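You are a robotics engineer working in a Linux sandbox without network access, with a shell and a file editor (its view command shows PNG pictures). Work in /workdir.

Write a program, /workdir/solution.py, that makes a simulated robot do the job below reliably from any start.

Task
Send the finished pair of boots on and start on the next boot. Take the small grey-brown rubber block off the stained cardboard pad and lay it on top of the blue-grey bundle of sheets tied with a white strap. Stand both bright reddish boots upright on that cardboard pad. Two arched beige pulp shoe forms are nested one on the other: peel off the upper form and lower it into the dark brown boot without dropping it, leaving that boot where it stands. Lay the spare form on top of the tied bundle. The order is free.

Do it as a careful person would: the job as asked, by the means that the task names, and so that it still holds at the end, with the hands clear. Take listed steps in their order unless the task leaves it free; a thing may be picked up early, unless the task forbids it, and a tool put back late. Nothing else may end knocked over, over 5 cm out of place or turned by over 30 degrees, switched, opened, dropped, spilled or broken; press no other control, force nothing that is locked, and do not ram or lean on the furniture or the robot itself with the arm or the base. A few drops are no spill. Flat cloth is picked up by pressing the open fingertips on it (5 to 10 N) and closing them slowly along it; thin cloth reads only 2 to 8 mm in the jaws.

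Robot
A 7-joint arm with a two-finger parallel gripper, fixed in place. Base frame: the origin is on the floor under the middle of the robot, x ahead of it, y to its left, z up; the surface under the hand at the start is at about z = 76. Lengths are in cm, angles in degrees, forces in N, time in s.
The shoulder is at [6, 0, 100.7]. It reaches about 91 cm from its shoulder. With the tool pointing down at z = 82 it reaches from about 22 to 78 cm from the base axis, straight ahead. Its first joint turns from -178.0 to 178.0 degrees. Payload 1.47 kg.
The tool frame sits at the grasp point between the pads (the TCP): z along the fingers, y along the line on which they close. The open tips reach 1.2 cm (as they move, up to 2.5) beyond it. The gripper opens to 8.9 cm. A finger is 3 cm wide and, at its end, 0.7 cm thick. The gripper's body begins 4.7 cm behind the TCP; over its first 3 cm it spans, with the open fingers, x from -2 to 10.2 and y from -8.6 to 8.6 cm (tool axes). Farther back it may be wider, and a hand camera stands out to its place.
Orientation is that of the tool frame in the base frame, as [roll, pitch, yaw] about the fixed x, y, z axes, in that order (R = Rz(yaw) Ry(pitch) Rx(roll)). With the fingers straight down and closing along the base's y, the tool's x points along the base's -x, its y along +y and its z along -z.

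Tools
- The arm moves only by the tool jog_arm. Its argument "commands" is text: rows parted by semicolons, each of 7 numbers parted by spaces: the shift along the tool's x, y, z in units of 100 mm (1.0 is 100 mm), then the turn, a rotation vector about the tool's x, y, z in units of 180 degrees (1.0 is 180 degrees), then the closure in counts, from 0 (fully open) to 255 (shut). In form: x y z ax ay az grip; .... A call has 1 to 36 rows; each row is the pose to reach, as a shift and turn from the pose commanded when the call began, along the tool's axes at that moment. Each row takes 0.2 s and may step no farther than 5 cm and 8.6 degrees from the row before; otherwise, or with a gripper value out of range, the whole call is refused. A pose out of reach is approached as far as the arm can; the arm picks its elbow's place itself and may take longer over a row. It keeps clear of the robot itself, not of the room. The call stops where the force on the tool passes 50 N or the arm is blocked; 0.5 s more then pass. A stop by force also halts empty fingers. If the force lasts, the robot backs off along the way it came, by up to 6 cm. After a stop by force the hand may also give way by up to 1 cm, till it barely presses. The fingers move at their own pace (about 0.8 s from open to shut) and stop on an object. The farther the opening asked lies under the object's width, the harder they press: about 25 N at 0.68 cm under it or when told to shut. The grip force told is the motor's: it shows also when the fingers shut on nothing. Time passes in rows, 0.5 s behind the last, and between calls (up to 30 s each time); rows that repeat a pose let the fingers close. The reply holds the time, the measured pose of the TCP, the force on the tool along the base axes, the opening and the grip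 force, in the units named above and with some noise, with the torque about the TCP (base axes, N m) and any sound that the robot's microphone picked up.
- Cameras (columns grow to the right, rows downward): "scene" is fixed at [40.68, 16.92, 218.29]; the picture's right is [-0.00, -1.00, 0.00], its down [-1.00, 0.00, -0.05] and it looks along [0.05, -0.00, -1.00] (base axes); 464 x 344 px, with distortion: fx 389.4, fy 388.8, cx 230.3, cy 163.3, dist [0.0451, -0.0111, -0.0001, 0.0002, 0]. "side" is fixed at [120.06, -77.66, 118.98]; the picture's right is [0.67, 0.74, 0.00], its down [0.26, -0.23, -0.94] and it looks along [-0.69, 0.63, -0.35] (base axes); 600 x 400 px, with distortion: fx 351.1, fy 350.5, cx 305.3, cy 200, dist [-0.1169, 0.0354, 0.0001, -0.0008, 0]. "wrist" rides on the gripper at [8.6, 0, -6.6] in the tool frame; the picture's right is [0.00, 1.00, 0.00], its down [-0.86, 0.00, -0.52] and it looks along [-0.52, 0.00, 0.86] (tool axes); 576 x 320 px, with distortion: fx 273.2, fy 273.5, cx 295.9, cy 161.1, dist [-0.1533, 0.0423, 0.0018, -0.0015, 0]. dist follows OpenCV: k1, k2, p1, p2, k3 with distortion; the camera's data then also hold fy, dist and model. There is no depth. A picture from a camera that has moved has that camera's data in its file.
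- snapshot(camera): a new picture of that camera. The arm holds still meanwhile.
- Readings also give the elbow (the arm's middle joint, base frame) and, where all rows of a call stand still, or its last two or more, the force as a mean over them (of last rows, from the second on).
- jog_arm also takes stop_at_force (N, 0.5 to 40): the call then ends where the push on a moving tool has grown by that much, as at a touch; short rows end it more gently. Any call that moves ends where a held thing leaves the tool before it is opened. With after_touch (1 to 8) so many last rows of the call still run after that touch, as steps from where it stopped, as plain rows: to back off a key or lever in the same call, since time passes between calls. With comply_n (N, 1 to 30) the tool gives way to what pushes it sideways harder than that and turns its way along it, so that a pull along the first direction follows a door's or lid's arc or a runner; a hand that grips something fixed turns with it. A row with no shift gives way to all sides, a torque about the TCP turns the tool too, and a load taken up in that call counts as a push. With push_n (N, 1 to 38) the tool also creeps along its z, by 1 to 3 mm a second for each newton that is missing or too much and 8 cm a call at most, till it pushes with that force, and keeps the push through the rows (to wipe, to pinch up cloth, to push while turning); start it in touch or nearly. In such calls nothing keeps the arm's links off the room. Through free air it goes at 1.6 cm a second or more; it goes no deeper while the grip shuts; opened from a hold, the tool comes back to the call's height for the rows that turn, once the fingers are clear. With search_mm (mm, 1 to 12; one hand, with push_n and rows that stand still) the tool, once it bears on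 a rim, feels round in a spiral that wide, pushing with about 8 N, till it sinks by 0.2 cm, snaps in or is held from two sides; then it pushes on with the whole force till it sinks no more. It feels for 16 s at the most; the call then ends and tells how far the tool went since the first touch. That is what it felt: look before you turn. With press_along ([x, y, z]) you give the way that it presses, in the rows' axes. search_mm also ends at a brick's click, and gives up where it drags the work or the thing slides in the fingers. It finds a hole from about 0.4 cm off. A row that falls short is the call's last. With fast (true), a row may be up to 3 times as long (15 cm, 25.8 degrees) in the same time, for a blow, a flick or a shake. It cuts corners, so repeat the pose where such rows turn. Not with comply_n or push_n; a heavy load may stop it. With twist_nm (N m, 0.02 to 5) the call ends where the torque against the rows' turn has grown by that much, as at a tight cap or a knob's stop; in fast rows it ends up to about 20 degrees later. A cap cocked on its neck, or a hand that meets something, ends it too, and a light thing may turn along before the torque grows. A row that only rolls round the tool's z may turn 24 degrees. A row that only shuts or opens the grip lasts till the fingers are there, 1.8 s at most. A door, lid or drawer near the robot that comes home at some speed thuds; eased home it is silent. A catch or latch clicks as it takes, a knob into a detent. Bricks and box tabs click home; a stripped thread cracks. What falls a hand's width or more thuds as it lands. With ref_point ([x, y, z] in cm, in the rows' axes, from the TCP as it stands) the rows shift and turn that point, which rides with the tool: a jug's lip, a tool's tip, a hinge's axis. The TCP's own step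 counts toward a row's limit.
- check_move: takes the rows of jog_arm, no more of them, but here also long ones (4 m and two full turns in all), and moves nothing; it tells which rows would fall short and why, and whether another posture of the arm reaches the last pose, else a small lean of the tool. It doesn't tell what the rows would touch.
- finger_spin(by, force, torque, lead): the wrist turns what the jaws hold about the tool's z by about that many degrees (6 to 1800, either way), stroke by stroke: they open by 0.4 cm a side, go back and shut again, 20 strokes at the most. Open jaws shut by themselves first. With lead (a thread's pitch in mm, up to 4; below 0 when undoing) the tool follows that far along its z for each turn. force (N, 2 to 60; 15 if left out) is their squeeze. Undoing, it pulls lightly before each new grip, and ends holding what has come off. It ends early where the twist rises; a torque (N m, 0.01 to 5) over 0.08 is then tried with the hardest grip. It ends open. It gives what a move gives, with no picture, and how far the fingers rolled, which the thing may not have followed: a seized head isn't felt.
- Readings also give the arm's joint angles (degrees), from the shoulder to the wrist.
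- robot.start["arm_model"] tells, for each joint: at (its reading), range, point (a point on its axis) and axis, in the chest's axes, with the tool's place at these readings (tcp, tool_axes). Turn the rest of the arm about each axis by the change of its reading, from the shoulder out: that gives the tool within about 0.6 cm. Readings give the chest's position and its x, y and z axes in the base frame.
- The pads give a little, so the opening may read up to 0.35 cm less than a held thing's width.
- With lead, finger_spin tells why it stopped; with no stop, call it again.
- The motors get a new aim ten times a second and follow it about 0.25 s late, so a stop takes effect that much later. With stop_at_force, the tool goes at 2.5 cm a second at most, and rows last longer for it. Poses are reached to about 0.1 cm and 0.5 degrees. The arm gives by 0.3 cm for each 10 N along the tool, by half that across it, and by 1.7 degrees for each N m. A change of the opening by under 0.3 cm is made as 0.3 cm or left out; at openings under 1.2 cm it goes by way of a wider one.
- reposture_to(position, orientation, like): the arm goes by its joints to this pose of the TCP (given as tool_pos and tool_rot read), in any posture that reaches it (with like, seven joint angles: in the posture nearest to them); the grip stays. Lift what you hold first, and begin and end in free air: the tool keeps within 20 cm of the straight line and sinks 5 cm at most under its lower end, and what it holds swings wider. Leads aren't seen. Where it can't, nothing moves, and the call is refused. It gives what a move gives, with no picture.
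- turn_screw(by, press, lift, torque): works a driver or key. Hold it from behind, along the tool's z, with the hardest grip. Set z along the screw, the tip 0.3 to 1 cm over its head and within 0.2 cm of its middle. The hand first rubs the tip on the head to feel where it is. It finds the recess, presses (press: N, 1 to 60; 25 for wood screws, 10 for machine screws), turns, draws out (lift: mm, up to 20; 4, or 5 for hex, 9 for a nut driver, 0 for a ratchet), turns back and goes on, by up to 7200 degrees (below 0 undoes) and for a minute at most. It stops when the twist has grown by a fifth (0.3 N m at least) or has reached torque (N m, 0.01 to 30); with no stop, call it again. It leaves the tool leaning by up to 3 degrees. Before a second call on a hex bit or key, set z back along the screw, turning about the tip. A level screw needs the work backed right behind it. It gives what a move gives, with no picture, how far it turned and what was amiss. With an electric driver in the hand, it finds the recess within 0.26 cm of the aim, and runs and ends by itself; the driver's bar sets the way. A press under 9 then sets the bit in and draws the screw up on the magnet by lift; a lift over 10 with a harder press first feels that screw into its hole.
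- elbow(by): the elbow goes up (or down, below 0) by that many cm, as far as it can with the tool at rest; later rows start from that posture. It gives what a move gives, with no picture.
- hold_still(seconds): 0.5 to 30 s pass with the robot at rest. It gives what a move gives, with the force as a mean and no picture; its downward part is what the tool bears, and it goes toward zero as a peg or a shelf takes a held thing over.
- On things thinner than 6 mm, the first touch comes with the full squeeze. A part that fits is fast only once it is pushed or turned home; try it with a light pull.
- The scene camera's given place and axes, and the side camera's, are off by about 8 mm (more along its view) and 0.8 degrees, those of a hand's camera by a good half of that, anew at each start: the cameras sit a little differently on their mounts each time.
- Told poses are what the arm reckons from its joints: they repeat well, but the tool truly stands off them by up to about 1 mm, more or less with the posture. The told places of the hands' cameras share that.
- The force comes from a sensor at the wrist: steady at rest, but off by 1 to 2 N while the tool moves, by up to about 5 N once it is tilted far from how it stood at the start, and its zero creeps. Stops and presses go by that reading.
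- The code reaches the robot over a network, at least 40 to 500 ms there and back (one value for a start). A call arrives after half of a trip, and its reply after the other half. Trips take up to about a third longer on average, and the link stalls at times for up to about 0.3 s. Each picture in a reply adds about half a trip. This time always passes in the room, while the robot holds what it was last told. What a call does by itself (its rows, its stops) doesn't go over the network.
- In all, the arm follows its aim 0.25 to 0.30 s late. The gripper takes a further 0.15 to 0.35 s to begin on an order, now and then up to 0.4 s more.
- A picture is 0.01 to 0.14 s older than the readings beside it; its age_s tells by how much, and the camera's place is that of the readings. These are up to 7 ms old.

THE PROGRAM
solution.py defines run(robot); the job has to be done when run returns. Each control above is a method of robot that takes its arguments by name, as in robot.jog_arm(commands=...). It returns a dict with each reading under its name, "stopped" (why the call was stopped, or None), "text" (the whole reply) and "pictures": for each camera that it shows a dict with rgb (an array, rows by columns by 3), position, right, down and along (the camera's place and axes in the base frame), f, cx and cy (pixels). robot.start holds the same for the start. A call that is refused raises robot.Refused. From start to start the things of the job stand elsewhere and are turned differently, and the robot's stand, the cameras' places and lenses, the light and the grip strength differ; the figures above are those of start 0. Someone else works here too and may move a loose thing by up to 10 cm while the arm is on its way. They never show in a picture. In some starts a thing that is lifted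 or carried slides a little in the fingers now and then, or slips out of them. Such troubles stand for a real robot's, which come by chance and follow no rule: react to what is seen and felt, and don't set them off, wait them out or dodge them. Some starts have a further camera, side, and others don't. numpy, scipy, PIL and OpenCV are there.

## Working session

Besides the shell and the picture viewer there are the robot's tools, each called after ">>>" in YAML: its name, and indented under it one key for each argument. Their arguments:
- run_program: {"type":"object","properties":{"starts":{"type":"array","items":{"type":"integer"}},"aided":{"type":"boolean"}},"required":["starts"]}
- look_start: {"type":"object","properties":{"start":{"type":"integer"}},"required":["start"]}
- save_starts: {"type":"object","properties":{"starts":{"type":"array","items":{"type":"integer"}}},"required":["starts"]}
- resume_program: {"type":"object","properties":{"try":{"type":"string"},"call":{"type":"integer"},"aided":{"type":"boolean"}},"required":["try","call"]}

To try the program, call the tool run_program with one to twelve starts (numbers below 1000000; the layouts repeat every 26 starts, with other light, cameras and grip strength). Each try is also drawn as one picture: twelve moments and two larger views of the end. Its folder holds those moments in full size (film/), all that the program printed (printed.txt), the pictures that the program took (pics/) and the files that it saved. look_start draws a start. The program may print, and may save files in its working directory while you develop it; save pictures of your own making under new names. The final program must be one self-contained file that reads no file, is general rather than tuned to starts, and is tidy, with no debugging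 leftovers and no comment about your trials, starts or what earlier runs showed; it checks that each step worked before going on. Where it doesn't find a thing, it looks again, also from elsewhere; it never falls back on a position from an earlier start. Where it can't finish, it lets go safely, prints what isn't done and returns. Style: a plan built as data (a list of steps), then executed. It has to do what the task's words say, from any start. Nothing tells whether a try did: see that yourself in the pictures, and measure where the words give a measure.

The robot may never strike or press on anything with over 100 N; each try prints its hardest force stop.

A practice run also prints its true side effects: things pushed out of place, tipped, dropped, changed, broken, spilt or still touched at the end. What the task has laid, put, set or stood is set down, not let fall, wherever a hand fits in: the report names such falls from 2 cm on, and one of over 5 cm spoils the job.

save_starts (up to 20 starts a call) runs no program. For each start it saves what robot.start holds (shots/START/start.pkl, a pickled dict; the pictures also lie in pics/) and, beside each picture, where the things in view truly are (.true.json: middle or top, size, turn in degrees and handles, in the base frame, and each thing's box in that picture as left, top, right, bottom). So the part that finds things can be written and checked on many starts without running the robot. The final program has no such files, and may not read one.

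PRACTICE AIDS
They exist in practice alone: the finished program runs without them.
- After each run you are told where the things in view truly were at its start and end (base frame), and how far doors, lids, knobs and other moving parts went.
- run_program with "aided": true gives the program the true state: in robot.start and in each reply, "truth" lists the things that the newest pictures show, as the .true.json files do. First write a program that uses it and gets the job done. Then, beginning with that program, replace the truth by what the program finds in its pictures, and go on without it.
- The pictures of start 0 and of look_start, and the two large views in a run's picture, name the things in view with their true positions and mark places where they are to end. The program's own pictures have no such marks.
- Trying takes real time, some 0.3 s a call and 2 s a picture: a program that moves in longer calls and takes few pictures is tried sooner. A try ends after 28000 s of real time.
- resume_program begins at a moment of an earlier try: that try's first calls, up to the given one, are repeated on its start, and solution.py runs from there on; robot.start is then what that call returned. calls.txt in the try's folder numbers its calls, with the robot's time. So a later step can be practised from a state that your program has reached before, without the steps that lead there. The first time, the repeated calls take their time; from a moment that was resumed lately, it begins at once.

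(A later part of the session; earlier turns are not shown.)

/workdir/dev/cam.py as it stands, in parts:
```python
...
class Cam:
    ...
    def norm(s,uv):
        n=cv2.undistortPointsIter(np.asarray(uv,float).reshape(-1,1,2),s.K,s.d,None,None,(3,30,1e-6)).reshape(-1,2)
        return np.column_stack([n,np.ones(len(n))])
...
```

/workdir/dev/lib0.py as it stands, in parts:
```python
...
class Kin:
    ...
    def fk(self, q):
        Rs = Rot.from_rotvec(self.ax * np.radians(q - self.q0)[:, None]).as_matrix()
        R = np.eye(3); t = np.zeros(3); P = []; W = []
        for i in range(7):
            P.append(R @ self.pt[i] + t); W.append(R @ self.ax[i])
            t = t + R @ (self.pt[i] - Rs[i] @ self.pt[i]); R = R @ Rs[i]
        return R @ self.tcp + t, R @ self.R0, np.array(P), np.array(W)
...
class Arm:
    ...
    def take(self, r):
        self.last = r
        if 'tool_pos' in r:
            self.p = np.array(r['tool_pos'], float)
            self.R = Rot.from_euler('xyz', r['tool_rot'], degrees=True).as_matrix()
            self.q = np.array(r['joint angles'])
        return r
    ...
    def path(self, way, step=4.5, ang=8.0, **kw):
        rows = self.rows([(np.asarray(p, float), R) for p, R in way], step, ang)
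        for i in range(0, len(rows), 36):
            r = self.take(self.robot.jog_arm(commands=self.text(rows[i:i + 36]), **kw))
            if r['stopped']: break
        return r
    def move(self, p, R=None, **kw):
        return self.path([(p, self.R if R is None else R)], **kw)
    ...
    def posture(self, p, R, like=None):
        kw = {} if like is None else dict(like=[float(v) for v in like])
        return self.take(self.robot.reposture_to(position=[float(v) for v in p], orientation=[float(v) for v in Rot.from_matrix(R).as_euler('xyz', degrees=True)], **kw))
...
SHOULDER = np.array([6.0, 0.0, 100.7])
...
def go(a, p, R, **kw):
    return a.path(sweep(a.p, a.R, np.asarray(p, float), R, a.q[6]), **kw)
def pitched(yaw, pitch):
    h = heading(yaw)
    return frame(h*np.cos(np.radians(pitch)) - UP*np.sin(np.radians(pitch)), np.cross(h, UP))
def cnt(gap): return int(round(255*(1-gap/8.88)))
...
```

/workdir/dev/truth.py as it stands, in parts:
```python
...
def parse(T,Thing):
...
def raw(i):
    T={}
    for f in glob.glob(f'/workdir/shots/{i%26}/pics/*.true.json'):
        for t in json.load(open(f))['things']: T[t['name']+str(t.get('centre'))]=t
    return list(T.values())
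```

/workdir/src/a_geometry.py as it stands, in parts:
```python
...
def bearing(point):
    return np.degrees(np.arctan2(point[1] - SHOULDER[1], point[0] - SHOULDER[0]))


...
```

```bash
cd /workdir && cat dev/lib0.py && cat dev/cam.py && cat dev/truth.py && cat dev/mont.py
```

```text
import numpy as np, cv2, pickle, time
from scipy.spatial.transform import Rotation as Rot

CAM_AT = np.array([8.6, 0.0, -6.6])
CAM_AXES = np.array([[0, 1, 0], [-0.8563, 0, -0.5166], [-0.5166, 0, 0.8563]]).T
UP = np.array([0.0, 0.0, 1.0])

def unit(v):
    v = np.asarray(v, float)
    return v / np.linalg.norm(v)

def heading(deg):
    return np.array([np.cos(np.radians(deg)), np.sin(np.radians(deg)), 0.0])

def turn(axis, deg):
    return Rot.from_rotvec(unit(axis) * np.radians(deg)).as_matrix()

def frame(z, y):
    z = unit(z); y = unit(y - z * (np.dot(y, z)))
    return np.column_stack([np.cross(y, z), y, z])

def look_pose(eye, target, right):
    along = unit(np.asarray(target, float) - eye)
    right = unit(right - along * np.dot(right, along))
    C = np.column_stack([right, np.cross(along, right), along])
    R = Rot.from_matrix(C @ CAM_AXES.T).as_matrix()
    return eye - R @ CAM_AT, R

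class Kin:
    def __init__(self, start):
        m = start['arm_model']
        A = np.array(start['chest axes']).T; o = np.array(start['chest position'])
        self.q0 = np.array(m['at']); self.lim = np.array(m['range']); self.lim[3,0]=22
        self.pt = np.array(m['point']) @ A.T + o
        self.ax = np.array([unit(a) for a in m['axis']]) @ A.T
        self.tcp = A @ np.array(m['tcp']) + o
        self.R0 = Rot.from_matrix(A @ np.array(m['tool_axes']).T).as_matrix()
    def fk(self, q):
        Rs = Rot.from_rotvec(self.ax * np.radians(q - self.q0)[:, None]).as_matrix()
        R = np.eye(3); t = np.zeros(3); P = []; W = []
        for i in range(7):
            P.append(R @ self.pt[i] + t); W.append(R @ self.ax[i])
            t = t + R @ (self.pt[i] - Rs[i] @ self.pt[i]); R = R @ Rs[i]
        return R @ self.tcp + t, R @ self.R0, np.array(P), np.array(W)
    def ik(self, p, R, q, it=60, margin=4):
        q = np.array(q, float)
        for _ in range(it):
            pp, RR, P, W = self.fk(q)
            e = np.r_[p - pp, 30 * Rot.from_matrix(R @ RR.T).as_rotvec()]
            if np.linalg.norm(e) < 0.05: break
            J = np.vstack([np.cross(W, pp - P).T, 30 * W.T])
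            d = np.degrees(J.T @ np.linalg.solve(J @ J.T + 4 * np.eye(6), e))
            q = np.clip(q + d * min(1, 15 / np.abs(d).max()), self.lim[:, 0] + margin, self.lim[:, 1] - margin)
        return q, np.linalg.norm(e)

class Arm:
    def __init__(self, robot):
        self.robot = robot; self.grip = 0; self.take(robot.start); self.shots = []
        self.kin = Kin(robot.start) if 'arm_model' in robot.start else None
    def take(self, r):
        self.last = r
        if 'tool_pos' in r:
            self.p = np.array(r['tool_pos'], float)
            self.R = Rot.from_euler('xyz', r['tool_rot'], degrees=True).as_matrix()
            self.q = np.array(r['joint angles'])
        return r
    def rows(self, way, step=4.5, ang=8.0):
        out = []; p, R = self.p, self.R
        for p1, R1 in way:
            rv = Rot.from_matrix(R.T @ R1).as_rotvec()
            n = max(1, int(np.ceil(max(np.linalg.norm(p1 - p) / step, np.degrees(np.linalg.norm(rv)) / ang))))
            out += [(p + (p1 - p) * k / n, R @ Rot.from_rotvec(rv * k / n).as_matrix()) for k in range(1, n + 1)]
            p, R = p1, R1
        return out
    def text(self, rows):
        return '; '.join(' '.join('%.5f' % v for v in np.r_[self.R.T @ (p - self.p) / 10, Rot.from_matrix(self.R.T @ R).as_rotvec() / np.pi]) + ' %d' % self.grip for p, R in rows)
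    def path(self, way, step=4.5, ang=8.0, **kw):
        rows = self.rows([(np.asarray(p, float), R) for p, R in way], step, ang)
        for i in range(0, len(rows), 36):
            r = self.take(self.robot.jog_arm(commands=self.text(rows[i:i + 36]), **kw))
            if r['stopped']: break
        return r
    def move(self, p, R=None, **kw):
        return self.path([(p, self.R if R is None else R)], **kw)
    def fingers(self, g, n=1):
        self.grip = g
        return self.take(self.robot.jog_arm(commands='; '.join(['0 0 0 0 0 0 %d' % g] * n)))
    def posture(self, p, R, like=None):
        kw = {} if like is None else dict(like=[float(v) for v in like])
        return self.take(self.robot.reposture_to(position=[float(v) for v in p], orientation=[float(v) for v in Rot.from_matrix(R).as_euler('xyz', degrees=True)], **kw))
    def snap(self, cam='wrist'):
        r = self.robot.snapshot(camera=cam)
        self.shots.append(dict(cam=cam, pic=r['pictures'][cam], p=self.p, R=self.R, truth=r.get('truth')))
        return r
    def save(self):
        pickle.dump(self.shots, open('myshots.pkl', 'wb'))
    def say(self, tag=''):
        r = self.last
        print(tag, 't', r['time_s'], r['tool_pos'], r['tool_rot'], 'F', r['contact_force'], 'T', r['wrist_torque'], 'gap', r['finger_gap'], r['gripper_force'], 'q', r['joint angles'], 'STOP', r['stopped'])
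def things(r, name):
    return sorted([t for t in r['truth'] if name in t['name']], key=lambda t: -(t.get('centre') or t.get('top'))[2])

DOWN = np.diag([1.0, -1.0, -1.0])
SHOULDER = np.array([6.0, 0.0, 100.7])
def wrap(a): return (a + 180) % 360 - 180
def bearing(p): return np.degrees(np.arctan2(p[1] - SHOULDER[1], p[0] - SHOULDER[0]))
def split(p, R):
    x, y, z, w = Rot.from_matrix(R @ DOWN).as_quat()
    yaw = bearing(p) + wrap(2 * np.degrees(np.arctan2(z, w)) - bearing(p))
    return yaw, Rot.from_matrix(turn(UP, -yaw) @ R @ DOWN).as_rotvec()
def sweep(p0, R0, p1, R1, q7=None):
    y0, t0 = split(p0, R0); y1, t1 = split(p1, R1)
    if q7 is not None:
        ref = bearing(p0) - q7
        y0 = ref + wrap(y0 - ref)
    r0, r1 = np.hypot(*(p0 - SHOULDER)[:2]), np.hypot(*(p1 - SHOULDER)[:2])
    a0, a1 = bearing(p0), bearing(p1)
    L = np.linalg.norm([r1 - r0, p1[2] - p0[2], np.radians(a1 - a0) * max(r0, r1)])
    n = max(1, int(np.ceil(max(L / 4.4, np.hypot(y1 - y0, np.degrees(np.linalg.norm(t1 - t0))) / 7))))
    out = []
    for s in np.arange(1, n + 1) / n:
        p = SHOULDER + heading(a0 + s * (a1 - a0)) * (r0 + s * (r1 - r0)); p[2] = p0[2] + s * (p1[2] - p0[2])
        out.append((p, turn(UP, y0 + s * (y1 - y0)) @ Rot.from_rotvec(t0 + s * (t1 - t0)).as_matrix() @ DOWN))
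    return out
def go(a, p, R, **kw):
    return a.path(sweep(a.p, a.R, np.asarray(p, float), R, a.q[6]), **kw)
def pitched(yaw, pitch):
    h = heading(yaw)
    return frame(h*np.cos(np.radians(pitch)) - UP*np.sin(np.radians(pitch)), np.cross(h, UP))
def cnt(gap): return int(round(255*(1-gap/8.88)))
def forms(a):
    r=a.robot.snapshot(camera='side'); return things(r,'pulp')
def fs(F): return ' | '.join('%s y%d t%d'%(t['centre'],t['yaw'],t['tilt']) for t in F)
def inboot(a):
    b=things(a.last,'dark')[0]; M=turn(UP,b['yaw']); o=np.array(b['centre']); o[2]=76
    f=min(things(a.last,'pulp'),key=lambda t:np.linalg.norm(t['centre']-o))
    r=a.last
    return 'gap %.2f F%s form %s dy%d t%d boot %s %s'%(r['finger_gap'],(M.T@r['contact_force']).round(1),(M.T@(f['centre']-o)).round(1),f['yaw']-b['yaw'],f['tilt'],fs([b]),'STOP' if r['stopped'] else '')
def gentle(a, g, want=6):
    while g>1.5:
        r=a.fingers(cnt(g))
        if r['gripper_force']>want: break
        g-=0.32
    return r
import numpy as np, cv2, pickle
from scipy.spatial.transform import Rotation as Rot
class Cam:
    def __init__(s,pic,corr=None):
        s.rgb=pic['rgb']; s.o=np.array(pic['position'],float)
        s.C=Rot.from_matrix(np.column_stack([pic['right'],pic['down'],pic['along']])).as_matrix()
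        if corr is not None:
            s.o=s.o+s.C@corr[:3]; s.C=s.C@Rot.from_rotvec(np.radians(corr[3:6])).as_matrix()
        s.K=np.array([[pic['f'],0,pic['cx']],[0,pic.get('fy',pic['f']),pic['cy']],[0,0,1]]); s.d=np.array(pic.get('dist',np.zeros(5)),float)
    def proj(s,P):
        c=(np.atleast_2d(P)-s.o)@s.C; z=np.maximum(c[:,2],1e-3); x=c[:,0]/z; y=c[:,1]/z
        k1,k2,p1,p2,k3=s.d; r=x*x+y*y; g=1+k1*r+k2*r*r
        return np.column_stack([s.K[0,0]*(x*g+2*p1*x*y+p2*(r+2*x*x))+s.K[0,2], s.K[1,1]*(y*g+p1*(r+2*y*y)+2*p2*x*y)+s.K[1,2]])
    def norm(s,uv):
        n=cv2.undistortPointsIter(np.asarray(uv,float).reshape(-1,1,2),s.K,s.d,None,None,(3,30,1e-6)).reshape(-1,2)
        return np.column_stack([n,np.ones(len(n))])
    def rays(s,uv):
        d=s.norm(uv)@s.C.T; return d/np.linalg.norm(d,axis=1)[:,None]
    def plane(s,uv,z):
        d=s.rays(uv); return s.o+d*((z-s.o[2])/d[:,2])[:,None]
import json,glob,numpy as np
def parse(T,Thing):
    out={}
    for t in sorted(T,key=lambda t:(t.get('centre') or t.get('top'))[2]):
        c=t.get('centre') or t.get('top'); n=t['name']
        if 'block' in n: out['block']=Thing('block',c[0],c[1],c[2]-1.1,t['yaw'])
        if 'pad' in n: out['pad']=Thing('pad',c[0],c[1],75.9,t['yaw'])
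        if 'bundle' in n: out['bundle']=Thing('bundle',c[0],c[1],81.5,t['yaw'])
        if 'boot' in n: out['dark boot' if 'dark' in n else 'first boot' if 'right' in n else 'second boot']=Thing('boot',c[0],c[1],t['foot_top_z'][0],t['yaw'])
        if 'pulp' in n: out['spare form' if 'spare form' not in out else 'upper form']=Thing('form',c[0],c[1],c[2]-4.9,t['yaw'])
    return out
def raw(i):
    T={}
    for f in glob.glob(f'/workdir/shots/{i%26}/pics/*.true.json'):
        for t in json.load(open(f))['things']: T[t['name']+str(t.get('centre'))]=t
    return list(T.values())
import sys,glob
from PIL import Image, ImageDraw
def mont(files,out,n=3,scale=1.0):
    ims=[Image.open(f) if isinstance(f,str) else Image.fromarray(f) for f in files]
    w=int(max(i.width for i in ims)*scale);h=int(max(i.height for i in ims)*scale)
    im=Image.new('RGB',(w*n,h*((len(ims)+n-1)//n)))
    for j,i in enumerate(ims):
        i=i.convert('RGB').resize((int(i.width*scale),int(i.height*scale)),Image.LANCZOS)
        if isinstance(files[j],str): ImageDraw.Draw(i).text((3,3),files[j].split('/')[-1],fill=(255,255,0))
        im.paste(i,((j%n)*w,(j//n)*h))
    im.save(out)
if __name__=='__main__':
    mont(sys.argv[4:],sys.argv[1],int(sys.argv[2]),float(sys.argv[3]))
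```

View /workdir/start0/pics/000_scene.png

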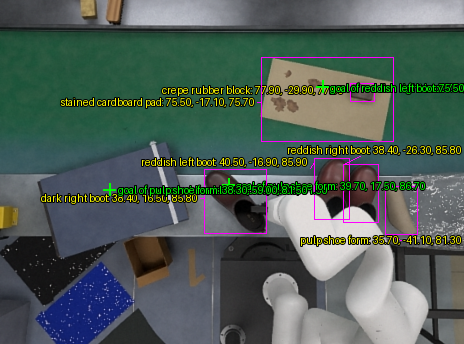

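View /workdir/start0/pics/000_side.png

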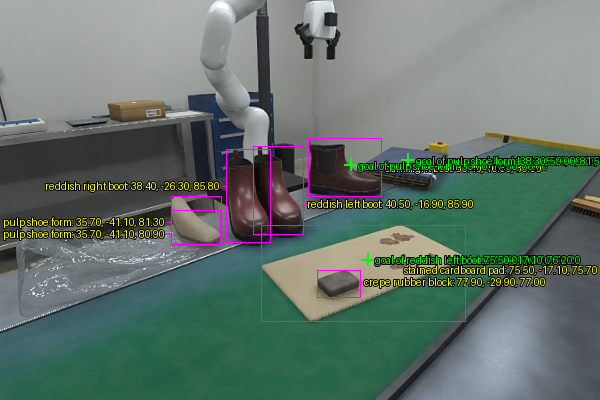

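```bash
cd /workdir && cat dev/t.py; cat dev/body.py; python3 -c "
import sys; sys.path.insert(0,'dev')
exec(open('src/a_geometry.py').read())
from truth import *
import json
for t in raw(0): print(t)
for i in range(26):
    T=parse(raw(i),Thing)
    print(i,' | '.join('%s %.0f,%.0f y%.0f r%.0f b%.0f'%(k[:3],t.x,t.y,t.yaw,np.hypot(t.x-6,t.y),bearing(t.at)) for k,t in sorted(T.items()) if k!='upper form'))
"
```

```text
import sys; sys.path[:0]=['dev','src']
from a_geometry import *; import truth
for i in range(26):
    W=truth.parse(truth.raw(i),Thing); b=W['block']; s='%2d r%.0f rel%4.0f '%(i,np.hypot(b.x-6,b.y),wrap(b.yaw-bearing(b.at),180))
    for names in (['first boot','second boot','dark boot'],['dark boot']):
        O=Obstacles([W[n] for n in names]); 
        for turns in ((0,180),(90,270)):
            best=(-99,)
            for t in turns:
                for ph in range(90,20,-5):
                    for back in (0,0.8) if t%180 else (0,1,2):
                        R=pitched(t,ph); tip=-back*heading(t)+UP*(0.4+1.5*np.cos(np.radians(ph)))
                        g=b.pose@Pose(tip,R).backed(1.6 if t%180 else 2.2)
                        r=min(O.room(g,8.8),3)-0.002*(90-ph)-.1*back
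                        if r>best[0]: best=(round(float(r),1),ph,back)
            s+=' %-18s'%(best,)
    print(s)
import sys; sys.path.insert(0,'dev')
from lib0 import *; from cam import *; from mont import mont
def spheres(k,q):
    p,R,P,W=k.fk(np.array(q))
    S,E,Wr=P[1],P[3],P[5]
    f0=Wr-34.25*W[4]
    caps=[(S+12*W[2],P[2]-6*W[2],5),(P[2]-6*W[2],E,5),(E,E+7*W[3],5),(E+7*W[3],f0+5*W[4]+6*W[3],4.6),(f0+5*W[4]+6*W[3],f0+12*W[4],4.4),(f0+12*W[4],Wr-13*W[4],4.2),(Wr-13*W[4],Wr-7*W[4]+6*W[5],3),(Wr-7*W[4]+6*W[5],Wr+5*W[5],3),(Wr+4*W[5],Wr-2*W[5],4.6),(Wr,p-24.7*R[:,2],4.6),(p-24.7*R[:,2],p-9*R[:,2],4.2),(p+R@[-5.5,0,-13],p+R@[-5.5,0,-11],2),(p+R@[9,0,-7.5],p+R@[9,0,-7.5],2)]
    return caps
ims=[]
for i,c in [(1,'scene'),(4,'scene'),(7,'scene'),(1,'side'),(2,'side'),(8,'side')]:
    s=pickle.load(open(f'shots/{i}/start.pkl','rb')); k=Kin(s); cam=Cam(s['pictures'][c]); im=cam.rgb.copy(); m=np.zeros(im.shape[:2],np.uint8)
    for a,b,r in spheres(k,s['joint angles']):
        for t in np.linspace(0,1,12):
            x=a+t*(b-a); uv=cam.proj(x)[0]; cv2.circle(m,tuple(int(v) for v in uv),int(cam.K[0,0]*r/((x-cam.o)@cam.C[:,2])),1,-1)
    cv2.drawContours(im,cv2.findContours(m,cv2.RETR_LIST,1)[0],-1,(255,0,255)); ims.append(im[:344,:464])
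mont(ims,'dev/m.png',3,1.1)
{'name': 'crepe rubber block', 'centre': [77.9, -29.9, 77.0], 'size': [7.8, 5.2, 2.2], 'yaw': 78.0, 'tilt': 0, 'foot_top_z': [75.9, 78.1], 'box': [350, 83, 374, 101]}
{'name': 'tied sheet bundle', 'top': [38.3, 59.0, 81.5], 'size': [40.0, 28.0], 'yaw': 107.0}
{'name': 'reddish right boot', 'centre': [38.4, -26.3, 85.8], 'size': [26.9, 10.3, 19.7], 'yaw': -23.0, 'tilt': 0, 'foot_top_z': [76.0, 95.7], 'box': [343, 164, 378, 222]}
{'name': 'stained cardboard pad', 'centre': [75.5, -17.1, 75.7], 'size': [45.0, 22.5, 0.4], 'yaw': 78.0, 'tilt': 0, 'foot_top_z': [75.5, 75.9], 'box': [261, 57, 393, 141]}
{'name': 'reddish left boot', 'centre': [40.5, -16.9, 85.9], 'size': [26.9, 10.3, 19.7], 'yaw': -16.0, 'tilt': 0, 'foot_top_z': [76.0, 95.7], 'box': [314, 158, 349, 219]}
{'name': 'pulp shoe form', 'centre': [35.7, -41.1, 81.3], 'size': [15.5, 6.9, 10.0], 'yaw': 10.0, 'tilt': 3, 'foot_top_z': [75.8, 86.7], 'box': [385, 186, 417, 234]}
{'name': 'dark right boot', 'centre': [38.4, 16.5, 85.8], 'size': [26.9, 10.3, 19.7], 'yaw': 43.0, 'tilt': 0, 'foot_top_z': [76.0, 95.7], 'box': [204, 169, 266, 233]}
{'name': 'pulp shoe form', 'centre': [35.7, -41.1, 80.9], 'size': [15.5, 6.9, 10.0], 'yaw': 10.0, 'tilt': 3, 'foot_top_z': [75.4, 86.3]}
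0 blo 78,-30 y78 r78 b-23 | bun 38,59 y107 r67 b61 | dar 38,16 y43 r36 b27 | fir 38,-26 y-23 r42 b-39 | pad 76,-17 y78 r72 b-14 | sec 40,-17 y-16 r38 b-26 | spa 36,-41 y10 r51 b-54
1 blo 43,-67 y41 r76 b-61 | bun 71,18 y-140 r68 b15 | dar 37,-18 y-70 r35 b-30 | fir 16,-39 y-68 r40 b-76 | pad 49,-55 y41 r70 b-52 | sec 24,-34 y-61 r38 b-62 | spa 3,-47 y-35 r47 b-93
2 blo 43,-68 y42 r77 b-62 | bun 72,25 y3 r70 b21 | dar 48,-6 y137 r42 b-8 | fir 23,-32 y-68 r36 b-62 | pad 48,-56 y42 r70 b-53 | sec 31,-26 y-61 r36 b-47 | spa 10,-40 y-35 r40 b-84
3 blo 70,7 y-90 r64 b6 | bun 46,60 y86 r73 b56 | dar 48,16 y10 r45 b21 | fir 48,-11 y-23 r44 b-15 | pad 75,-5 y-90 r69 b-4 | sec 50,-2 y-16 r45 b-2 | spa 46,-26 y10 r48 b-33
4 blo 75,-20 y95 r72 b-16 | bun 37,55 y73 r63 b60 | dar 38,11 y10 r34 b19 | fir 38,-16 y-23 r36 b-27 | pad 69,-8 y95 r64 b-7 | sec 40,-7 y-15 r35 b-11 | spa 36,-31 y10 r43 b-46
5 blo 76,-48 y67 r85 b-34 | bun 32,29 y-129 r39 b48 | dar 33,-14 y10 r30 b-27 | fir 33,-41 y-23 r50 b-56 | pad 76,-35 y67 r78 b-26 | sec 36,-32 y-16 r43 b-47 | spa 31,-56 y10 r61 b-66
6 blo 77,50 y143 r87 b35 | bun 2,57 y-38 r57 b94 | dar 26,36 y-132 r41 b60 | fir 49,12 y22 r45 b15 | pad 65,53 y143 r79 b42 | sec 44,20 y29 r43 b28 | spa 58,-0 y55 r52 b-0
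7 blo 50,-64 y-157 r77 b-56 | bun 64,5 y-2 r58 b5 | dar 35,-27 y-49 r40 b-43 | fir 16,-46 y-68 r47 b-78 | pad 41,-73 y-157 r81 b-65 | sec 24,-41 y-61 r44 b-66 | spa 3,-54 y-35 r54 b-93
8 blo 56,-59 y51 r78 b-50 | bun 67,13 y-116 r62 b12 | dar 35,-19 y-35 r34 b-33 | fir 16,-39 y-68 r40 b-76 | pad 60,-47 y51 r72 b-41 | sec 24,-34 y-61 r38 b-62 | spa 3,-47 y-35 r47 b-93
9 blo 57,-56 y-121 r76 b-48 | bun 57,2 y-125 r51 b2 | dar 31,-30 y-35 r39 b-50 | fir 12,-49 y-68 r50 b-83 | pad 55,-69 y-121 r85 b-54 | sec 20,-44 y-61 r46 b-72 | spa -0,-58 y-35 r58 b-96
10 blo 44,-75 y66 r85 b-63 | bun 77,22 y106 r74 b17 | dar 46,-4 y138 r41 b-5 | fir 23,-32 y-68 r36 b-62 | pad 45,-62 y66 r73 b-58 | sec 31,-26 y-61 r36 b-47 | spa 10,-40 y-35 r40 b-84
11 blo 85,-28 y95 r84 b-20 | bun 36,52 y-46 r60 b60 | dar 37,8 y-92 r32 b14 | fir 38,-26 y-23 r42 b-39 | pad 79,-16 y95 r75 b-13 | sec 40,-17 y-16 r38 b-26 | spa 36,-41 y10 r51 b-54
12 blo 48,59 y-47 r73 b55 | bun 1,57 y-47 r57 b95 | dar 26,35 y55 r40 b60 | fir 46,16 y22 r43 b21 | pad 60,54 y-47 r76 b45 | sec 41,24 y29 r42 b35 | spa 54,3 y55 r48 b4
13 blo 92,-14 y97 r87 b-9 | bun 40,57 y65 r66 b60 | dar 43,16 y10 r40 b24 | fir 43,-11 y-23 r39 b-17 | pad 86,-3 y97 r80 b-2 | sec 46,-2 y-18 r40 b-2 | spa 41,-26 y10 r43 b-37
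14 blo 39,-76 y28 r83 b-67 | bun 63,13 y-134 r58 b13 | dar 42,-12 y142 r38 b-19 | fir 23,-32 y-68 r36 b-62 | pad 47,-66 y28 r78 b-58 | sec 31,-26 y-61 r36 b-47 | spa 10,-40 y-35 r40 b-84
15 blo 83,-24 y78 r81 b-17 | bun 42,51 y-35 r62 b55 | dar 45,8 y55 r40 b12 | fir 43,-26 y-23 r46 b-35 | pad 81,-12 y78 r76 b-9 | sec 46,-17 y-16 r43 b-23 | spa 41,-41 y10 r54 b-50
16 blo 85,8 y-113 r80 b5 | bun 38,59 y-56 r67 b61 | dar 43,6 y10 r37 b9 | fir 43,-21 y-23 r43 b-30 | pad 85,-6 y-113 r79 b-4 | sec 46,-12 y-16 r41 b-17 | spa 41,-36 y10 r50 b-46
17 blo 71,-1 y-102 r65 b-1 | bun 32,60 y64 r65 b66 | dar 39,14 y-157 r35 b23 | fir 38,-16 y-23 r36 b-27 | pad 73,-14 y-102 r69 b-12 | sec 41,-7 y-18 r35 b-11 | spa 36,-31 y10 r43 b-46
18 blo 76,-8 y-79 r71 b-6 | bun 39,50 y118 r60 b56 | dar 43,1 y10 r37 b2 | fir 43,-26 y-23 r46 b-35 | pad 84,-18 y-79 r80 b-13 | sec 46,-17 y-16 r43 b-23 | spa 41,-41 y10 r54 b-50
19 blo 81,-9 y-119 r76 b-7 | bun 34,41 y131 r50 b56 | dar 39,-5 y16 r33 b-8 | fir 38,-31 y-23 r45 b-44 | pad 80,-22 y-119 r77 b-16 | sec 40,-22 y-16 r41 b-32 | spa 36,-46 y10 r55 b-57
20 blo 80,36 y126 r82 b26 | bun -0,59 y-51 r59 b96 | dar 26,35 y55 r40 b60 | fir 46,16 y22 r43 b21 | pad 69,42 y126 r76 b34 | sec 41,24 y29 r42 b35 | spa 54,3 y55 r48 b4
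21 blo 48,-67 y-169 r80 b-58 | bun 75,24 y49 r73 b19 | dar 35,-19 y-35 r34 b-33 | fir 16,-39 y-68 r40 b-76 | pad 37,-74 y-169 r81 b-67 | sec 24,-34 y-61 r38 b-62 | spa 3,-47 y-35 r47 b-93
22 blo 70,-3 y-90 r64 b-3 | bun 43,56 y31 r67 b56 | dar 48,6 y10 r42 b8 | fir 48,-21 y-23 r47 b-27 | pad 75,-15 y-90 r71 b-12 | sec 50,-12 y-16 r46 b-15 | spa 46,-36 y10 r54 b-42
23 blo 53,-68 y68 r83 b-55 | bun 78,21 y76 r75 b17 | dar 42,-12 y-35 r38 b-18 | fir 23,-32 y-68 r36 b-62 | pad 53,-55 y68 r73 b-50 | sec 31,-26 y-61 r36 b-47 | spa 10,-40 y-35 r40 b-84
24 blo 56,-60 y-127 r77 b-50 | bun 69,9 y26 r63 b8 | dar 42,-26 y-35 r44 b-36 | fir 23,-46 y-68 r49 b-70 | pad 52,-72 y-127 r86 b-57 | sec 31,-41 y-61 r48 b-58 | spa 10,-54 y-35 r54 b-85
25 blo 80,-11 y-100 r75 b-9 | bun 37,54 y119 r62 b60 | dar 34,7 y-61 r29 b15 | fir 38,-26 y-23 r42 b-39 | pad 83,-24 y-100 r81 b-17 | sec 40,-17 y-16 r38 b-26 | spa 36,-41 y10 r51 b-54
```

```bash
cd /workdir && cat dev/e8.py; cat dev/e10.py; cat dev/ba.py; ls runs
```

```text
def run(robot):
    a = Arm(robot)
    ph=45; G=np.array([-5.9,0,6.2])
    def st(tag): 
        r=a.last; print(tag,'gap',r['finger_gap'],r['gripper_force'],r['contact_force'],fs(things(r,'pulp')),r['stopped'] or '')
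    ob=np.array([47.9,16.1,76]); yb=10; M=turn(UP,yb)
    def pose(x,z,th):
        R=pitched(yb,ph+th); return ob+M@[x,-.14,z]-2.1*R[:,2],R
    if robot.start['time_s']<1:
        yaw=10; R=pitched(yaw,90); p=np.array([45.7,-26.1,81.0])-heading(yaw)*0.5
        go(a, p+UP*22, R); forms(a); a.move(p,R); a.fingers(255); a.move(p+UP*9,R,step=2)
        p2=p+[19,-9,-.3]
        a.path([(p2+UP*9,R),(p2,R)],step=2); a.fingers(cnt(7.5)); a.move(p2+UP*10,R); st('parked')
        F=max(forms(a),key=lambda t:t['centre'][0])
        o=np.array(F['centre']); o[2]=F['centre'][2]-4.9; yaw=F['yaw']; h=heading(yaw)
        R = pitched(yaw, ph); tip=o+turn(UP,yaw)@G; p = tip-2.1*R[:,2]
        a.path([(p-R[:,2]*9,R),(p,R)],step=2)
        st('at'); a.fingers(255); st('grip')
        a.move(p+UP*29,R,step=3); st('lift'); a.snap()
        go(a,*pose(-6.8,35,72)); a.say(); a.snap(); a.snap('side'); 
    a.grip=255
    for x,z,th in [(-6,32,72),(-5,29,72),(-3.8,26,72),(-3.1,24,72),(-3.0,22,72),(-3.3,20.5,68),(-3.8,19.5,62),(-4.4,18.7,55),(-5,18,48),(-5.6,17.5,42),(-6.2,17,36),(-6.6,16.5,31),(-6.8,16,27)]:
        a.move(*pose(x,z,th),step=1,ang=3,stop_at_force=6); print((x,z,th),inboot(a))
        if z in(24,19.5,17): a.snap(); a.snap('side')
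        if a.last['stopped']: break
    a.fingers(cnt(a.last['finger_gap']+.35)); print('open',inboot(a))
    a.move(a.p-a.R[:,2]*8,step=1); print('back',inboot(a)); a.snap(); a.snap('side')
    a.save()
def run(robot):
    a = Arm(robot); a.grip=cnt(7)
    rng=np.random.default_rng(int(abs(robot.start['pictures']['scene']['position'][0])*100))
    F=things(robot.start,'pulp')[0]
    ph=rng.choice([60,65,70,75]); z=rng.uniform(7.0,8.4); x=-7+rng.uniform(-.4,.4); y=rng.uniform(-.25,.25); dy=rng.uniform(-3,3)
    o=np.array(F['centre']); o[2]=F['centre'][2]-4.9; yaw=F['yaw']
    R = pitched(yaw+dy, ph); tip=o+turn(UP,yaw)@[x,y,z]; p = tip-2.1*R[:,2]
    go(a,p+UP*22,R); a.path([(p-R[:,2]*4,R),(p,R)],step=3)
    r=gentle(a,5.5); g=r['finger_gap'],r['gripper_force']
    r=a.move(p+UP*3,R,step=1); s=fs(things(r,'pulp'))
    r=a.move(p+UP*10,R,step=1);
    print('RES',ph,np.round([x,y,z,dy],1),g,s,'>>',fs(things(r,'pulp')))
import sys; sys.path.insert(0,'dev')
from cam import *
from scipy.optimize import least_squares
def ba(S,verbose=True):
    sift=cv2.SIFT_create(contrastThreshold=0.02)
    F=[]
    for s in S:
        g=cv2.cvtColor(s['pic']['rgb'],cv2.COLOR_RGB2GRAY); m=np.full(g.shape,255,np.uint8); m[205:,90:215]=0; m[205:,375:500]=0
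        k,d=sift.detectAndCompute(g,m); F.append((np.array([p.pt for p in k])-0.25,d))
    cams=[Cam(s['pic']) for s in S]
    M=[]
    bf=cv2.BFMatcher()
    for i in range(len(S)):
        for j in range(i):
            if np.linalg.norm(cams[i].o-cams[j].o)<3: continue
            for m,n in bf.knnMatch(F[i][1],F[j][1],k=2):
                if m.distance<0.7*n.distance: M.append((i,j,*cams[i].norm(F[i][0][m.queryIdx])[0],*cams[j].norm(F[j][0][m.trainIdx])[0]))
    M=np.array(M); I=M[:,0].astype(int); J=M[:,1].astype(int)
    def res(x):
        cs=[Cam(s['pic'],x) for s in S]; O=np.array([c.o for c in cs]); C=np.array([c.C for c in cs])
        a=np.einsum('nij,nj->ni',C[I],M[:,2:5]); b=np.einsum('nij,nj->ni',C[J],M[:,5:8]); t=O[J]-O[I]
        na=np.cross(t,a); nb=np.cross(t,b)
        return 273*(na*b).sum(1)/np.sqrt((na**2).sum(1)+(nb**2).sum(1))
    x=np.zeros(6)
    for fs in (3,1,0.5):
        r=least_squares(res,x,loss='cauchy',f_scale=fs); x=r.x
    e=res(x); 
    if verbose: print(len(M),(abs(e)<1).sum(),np.median(abs(e)),np.median(abs(res(np.zeros(6)))),x.round(3), (0.4*np.sqrt(np.diag(np.linalg.inv(r.jac.T@r.jac)))).round(3))
    return x
if __name__=='__main__':
    A=[pickle.load(open(f,'rb')) for f in sys.argv[1:]]
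    for S in A: ba(S)
    x=ba(sum(A,[]))
    for s in A[0][:4]:
        c=Cam(s['pic']); print(s['R'].T@(c.o-s['p']), (s['R'].T@c.C).round(4).T.tolist())
003_start3
004_start3
005_start0
006_start3
007_start3
008_start0
009_start3
010_start2
011_start3
012_start3
013_start3
014_start3
015_start3
016_start0
016_start1
016_start2
016_start3
016_start4
016_start5
016_start6
016_start7
```

```bash
cd /workdir && cat dev/e6.py | head -40; grep -h "q \[" runs/0{08,09,10}*/printed.txt | cut -c1-330 | head -20; python3 -c "
import pickle; s=pickle.load(open('shots/0/start.pkl','rb')); print(s['arm_model'])"
```

```text
def run(robot):
    a = Arm(robot)
    go(a, np.array([33,12,108.]), pitched(43,90))
    a.snap('side')
    def B():
        t=things(a.last,'dark')[0]; o=np.array(t['centre']); o[2]=76; return o,turn(UP,t['yaw']),t['yaw']
    def st(): return fs(things(a.last,'dark'))
    a.fingers(255)
    for x,z in [(-6.84,17.6),(-8.3,17.6),(-5.3,17.6),(-6.84,16)]:
        o,M,yaw=B(); R=pitched(yaw,90); p=o+M@[x,-.14,z]
        a.path([(p+UP*4,R),(p,R)],step=2)
        for g in (4,4.4,4.8,5.2,5.6,6.0,6.4,6.8):
            r=a.fingers(cnt(g))
            if r['finger_gap']<g-.15: break
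        print('inner',x,z,r['finger_gap'],r['gripper_force'],r['contact_force'],st())
        a.fingers(200); a.move(p+UP*5,R)
    a.fingers(0)
    def test(name,loc,Rl,g0):
        o,M,yaw=B(); R=M@Rl; p=o+M@np.array(loc)
        a.grip=cnt(g0)
        go(a,p+UP*7,R); f0=np.array(a.fingers(a.grip,4)['contact_force']); t0=np.array(a.last['wrist_torque']); r=a.move(p,R,step=1.5); s0=st()
        r=a.fingers(255); print(name,'gap',r['finger_gap'],r['gripper_force'],r['contact_force'],s0,'>',st())
        a.move(p+UP*4,R,step=1); r=a.fingers(255,10); print('   up',r['finger_gap'],(r['contact_force']-f0).round(1),(M.T@(r['wrist_torque']-t0)).round(2),st())
        r=a.move(p,R,stop_at_force=6); a.fingers(cnt(g0)); a.move(p+UP*7,R,step=1.5); print('   end',st())
    test('outer',[-6.84,-.14,15.5],pitched(0,90),8.88)
    test('outer45',[-6.84,-.14,15.7],pitched(0,55),8.88)
    test('side',[-6.84,-3.85,15.5],pitched(0,90),3)
    test('side45',[-6.84,-3.85,15.7],pitched(0,50),3)
    test('sidefront',[-3.8,-3.3,15.5],pitched(20,90),3)
    test('sidefront45',[-3.8,-3.3,15.7],pitched(20,45),3)
    test('front',[-1,-.14,16],pitched(90,90),3)
    test('front45',[-1,-.14,16.6],pitched(90,45),3.5)
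 t 21.7 [42.27, 14.95, 112.64] [179.5, 33.0, 9.8] F [0.0, 0.0, -0.1] T [-0.04, -0.01, -0.01] gap 5.6 12.7 q [18.3, 14.2, 0.8, 72.6, 5.5, 125.7, 11.1] STOP None
{'at': [83.79, -37.76, -39.08, 91.38, -25.68, 117.16, -141.26], 'range': [[-175.0, 175.0], [-116.0, 118.0], [-175.0, 175.0], [-3.0, 181.0], [-175.0, 175.0], [-95.0, 178.0], [-175.0, 175.0]], 'point': [[6.0, 0.0, 0.0], [6.0, 0.0, 0.0], [4.06, -17.84, 23.16], [7.7, -14.99, 25.66], [31.1, -0.55, 47.5], [31.1, -0.55, 47.5], [37.02, 4.2, 37.8]], 'axis': [[0.0, 0.0, 1.0], [-0.9941, 0.1082, 0.0], [-0.0662, -0.6087, 0.7906], [-0.7178, 0.5794, 0.386], [0.6945, 0.5564, 0.4562], [-0.6254, 0.7803, 0.0004], [-0.0005, 0.0001, -1.0]], 'slides': [False, False, False, False, False, False, False], 'tcp': [37.02, 4.21, 22.82], 'tool_axes': [[-1.0, 0.0005, 0.0005], [0.0005, 1.0, 0.0001], [-0.0005, 0.0001, -1.0]]}grep: runs/010*/printed.txt: No such file or directory
```

```bash
cd /workdir && cat > dev/e11.py <<'E'
def run(robot):
    a = Arm(robot)
    def st(tag):
        r=a.last; P=a.kin.fk(a.q)[2]
        print(tag,r['time_s'],r['tool_pos'],r['joint angles'],r['elbow'],'span %.1f'%np.linalg.norm(P[5]-SHOULDER),r['stopped'] or '')
    a.posture(np.array([50,0,118.]),pitched(0,80),like=[0,-20,0,100,0,80,0]); st('post')
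    a.grip=cnt(3)
    for ph in (70,50):
        go(a,[56,-1,100],pitched(0,ph)); st('p%d'%ph)
        for r in (46,42,38,34,30):
            a.move([6+r,-1,91.5]); st('r%d'%r)
        a.move([36,-1,99]); st('up')
        a.move([60,-1,99]); st('out')
        a.move([78,-1,97]); st('out')
        a.take(robot.elbow(by=20)); st('elbow')
        for x in (82,84,86,88,90,92):
            a.move([x,-1,93]); st('x%d'%x)
            if a.last['stopped']: print(a.last['text'][:300]); break
E
cat dev/lib0.py dev/e11.py > solution.py
```

```text
(no output)
```

>>> run_program:
  starts: [0]
  aided: true

```text
start 0: the program ran to its end; ended at 44 s after 33 calls; force stops 0; side effects: none; picture: runs/017_start0/film.png
truly, at the start (base frame, cm): crepe rubber block middle [77.9, -29.9, 77.0], turned 78.0 degrees; tied sheet bundle top [38.3, 59.0, 81.5], turned 107.0 degrees; reddish right boot middle [38.4, -26.3, 85.8], turned -23.0 degrees; stained cardboard pad middle [75.5, -17.1, 75.7], turned 78.0 degrees; reddish left boot middle [40.5, -16.9, 85.9], turned -16.0 degrees; pulp shoe form middle [35.7, -41.1, 81.3], turned 10.0 degrees; dark right boot middle [38.4, 16.5, 85.8], turned 43.0 degrees; pulp shoe form middle [35.7, -41.1, 80.9], turned 10.0 degrees
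truly, at the end (base frame, cm): crepe rubber block middle [77.9, -29.9, 77.0], turned 78.0 degrees; tied sheet bundle top [38.3, 59.0, 81.5], turned 107.0 degrees; reddish right boot middle [38.4, -26.3, 85.8], turned -23.0 degrees; stained cardboard pad middle [75.5, -17.1, 75.7], turned 78.0 degrees; reddish left boot middle [40.5, -16.9, 85.9], turned -16.0 degrees; pulp shoe form middle [35.7, -41.1, 81.3], turned 10.0 degrees; dark right boot middle [38.4, 16.5, 85.8], turned 43.0 degrees; pulp shoe form middle [35.7, -41.1, 80.9], turned 10.0 degrees
51.4, 0.5] [27.4, -1.0, 121.29] span 58.9 
elbow 17.0 [77.98, -1.08, 97.18] [-3.7, 36.0, 4.1, 72.7, -2.8, 51.4, 0.5] [27.4, -1.0, 121.29] span 58.9 
x82 18.2 [81.93, -0.95, 92.94] [-2.8, 48.4, 3.7, 58.8, -3.2, 52.9, 0.6] [31.4, -0.91, 116.19] span 61.7 
x84 19.3 [84.04, -1.04, 93.1] [-2.3, 56.7, 3.5, 44.0, -3.2, 59.4, 0.2] [33.39, -0.81, 112.41] span 63.8 
x86 21.1 [85.21, -1.03, 92.93] [-1.4, 69.1, 3.1, 21.8, -2.9, 69.0, -0.3] [35.21, -0.4, 106.29] span 64.9 
x88 22.1 [85.21, -1.03, 92.93] [-1.4, 69.1, 3.1, 21.8, -2.9, 69.0, -0.3] [35.21, -0.4, 106.29] span 64.9 
x90 23.0 [85.21, -1.03, 92.93] [-1.4, 69.1, 3.1, 21.8, -2.9, 69.0, -0.3] [35.21, -0.4, 106.29] span 64.9 
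x92 23.9 [85.21, -1.03, 92.93] [-1.4, 69.1, 3.1, 21.8, -2.9, 69.0, -0.3] [35.21, -0.4, 106.29] span 64.9 
p50 26.6 [55.99, -0.99, 99.92] [-3.5, -15.4, 2.9, 146.0, 6.1, 9.4, -6.0] [3.29, 0.4, 130.29] span 31.3 
r46 28.0 [52.01, -0.99, 91.55] [5.7, -11.1, -4.8, 158.7, 10.4, -7.8, -10.0] [5.6, -0.5, 130.5] span 24.9 
r42 29.0 [48.02, -0.99, 91.43] [3.1, -19.2, -2.1, 166.3, 10.5, -7.3, -9.9] [1.4, -0.41, 130.1] span 21.0 
r38 29.9 [44.02, -0.95, 91.54] [1.0, -29.9, 0.2, 173.8, 10.6, -4.0, -9.6] [-3.98, -0.2, 128.71] span 17.1 
r34 30.8 [40.01, -1.03, 91.52] [-0.8, -44.1, 1.8, 181.2, 10.5, 3.0, -9.2] [-10.59, 0.4, 125.4] span 13.3 
r30 31.8 [39.74, -1.03, 91.5] [-1.6, -44.9, 7.2, 181.0, 23.2, 4.2, -17.2] [-11.01, 1.11, 125.09] span 13.4 
up 32.9 [35.96, -1.05, 98.95] [-10.8, -75.0, 11.0, 177.7, 21.6, 38.0, -16.4] [-20.29, 6.08, 113.31] span 15.1 
out 34.8 [60.12, -0.99, 99.07] [-19.1, -6.8, 19.1, 138.4, 12.1, 8.4, -10.5] [7.92, 1.1, 130.41] span 34.9 
out 36.6 [77.95, -0.92, 97.0] [-13.2, 27.5, 13.5, 98.2, -15.1, 15.6, 9.8] [23.79, -2.91, 124.31] span 51.5 
elbow 37.6 [77.93, -0.92, 97.02] [-13.2, 27.4, 13.5, 98.3, -15.1, 15.5, 9.8] [23.79, -2.91, 124.4] span 51.4 
x82 38.9 [81.94, -1.03, 92.96] [-10.5, 38.1, 11.1, 87.8, -16.4, 15.2, 10.2] [27.99, -3.01, 120.61] span 54.8 
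x84 39.8 [84.08, -1.01, 93.02] [-9.7, 42.4, 11.3, 80.5, -16.0, 18.3, 9.4] [29.41, -2.99, 118.9] span 56.9 
x86 40.9 [85.98, -0.95, 93.04] [-8.9, 46.6, 11.3, 73.3, -15.6, 21.3, 8.5] [30.7, -2.8, 117.1] span 58.7 
x88 42.1 [88.04, -1.05, 92.94] [-8.1, 52.0, 11.5, 63.9, -15.1, 25.2, 7.3] [32.21, -2.58, 114.71] span 60.8 
x90 43.2 [89.98, -0.98, 93.07] [-6.8, 58.2, 11.7, 52.7, -14.5, 30.2, 5.9] [33.49, -2.2, 111.8] span 62.7 
x92 44.3 [91.91, -1.01, 92.81] [-4.5, 69.0, 11.8, 33.4, -13.5, 38.6, 3.4] [35.19, -1.18, 106.41] span 64.6
```

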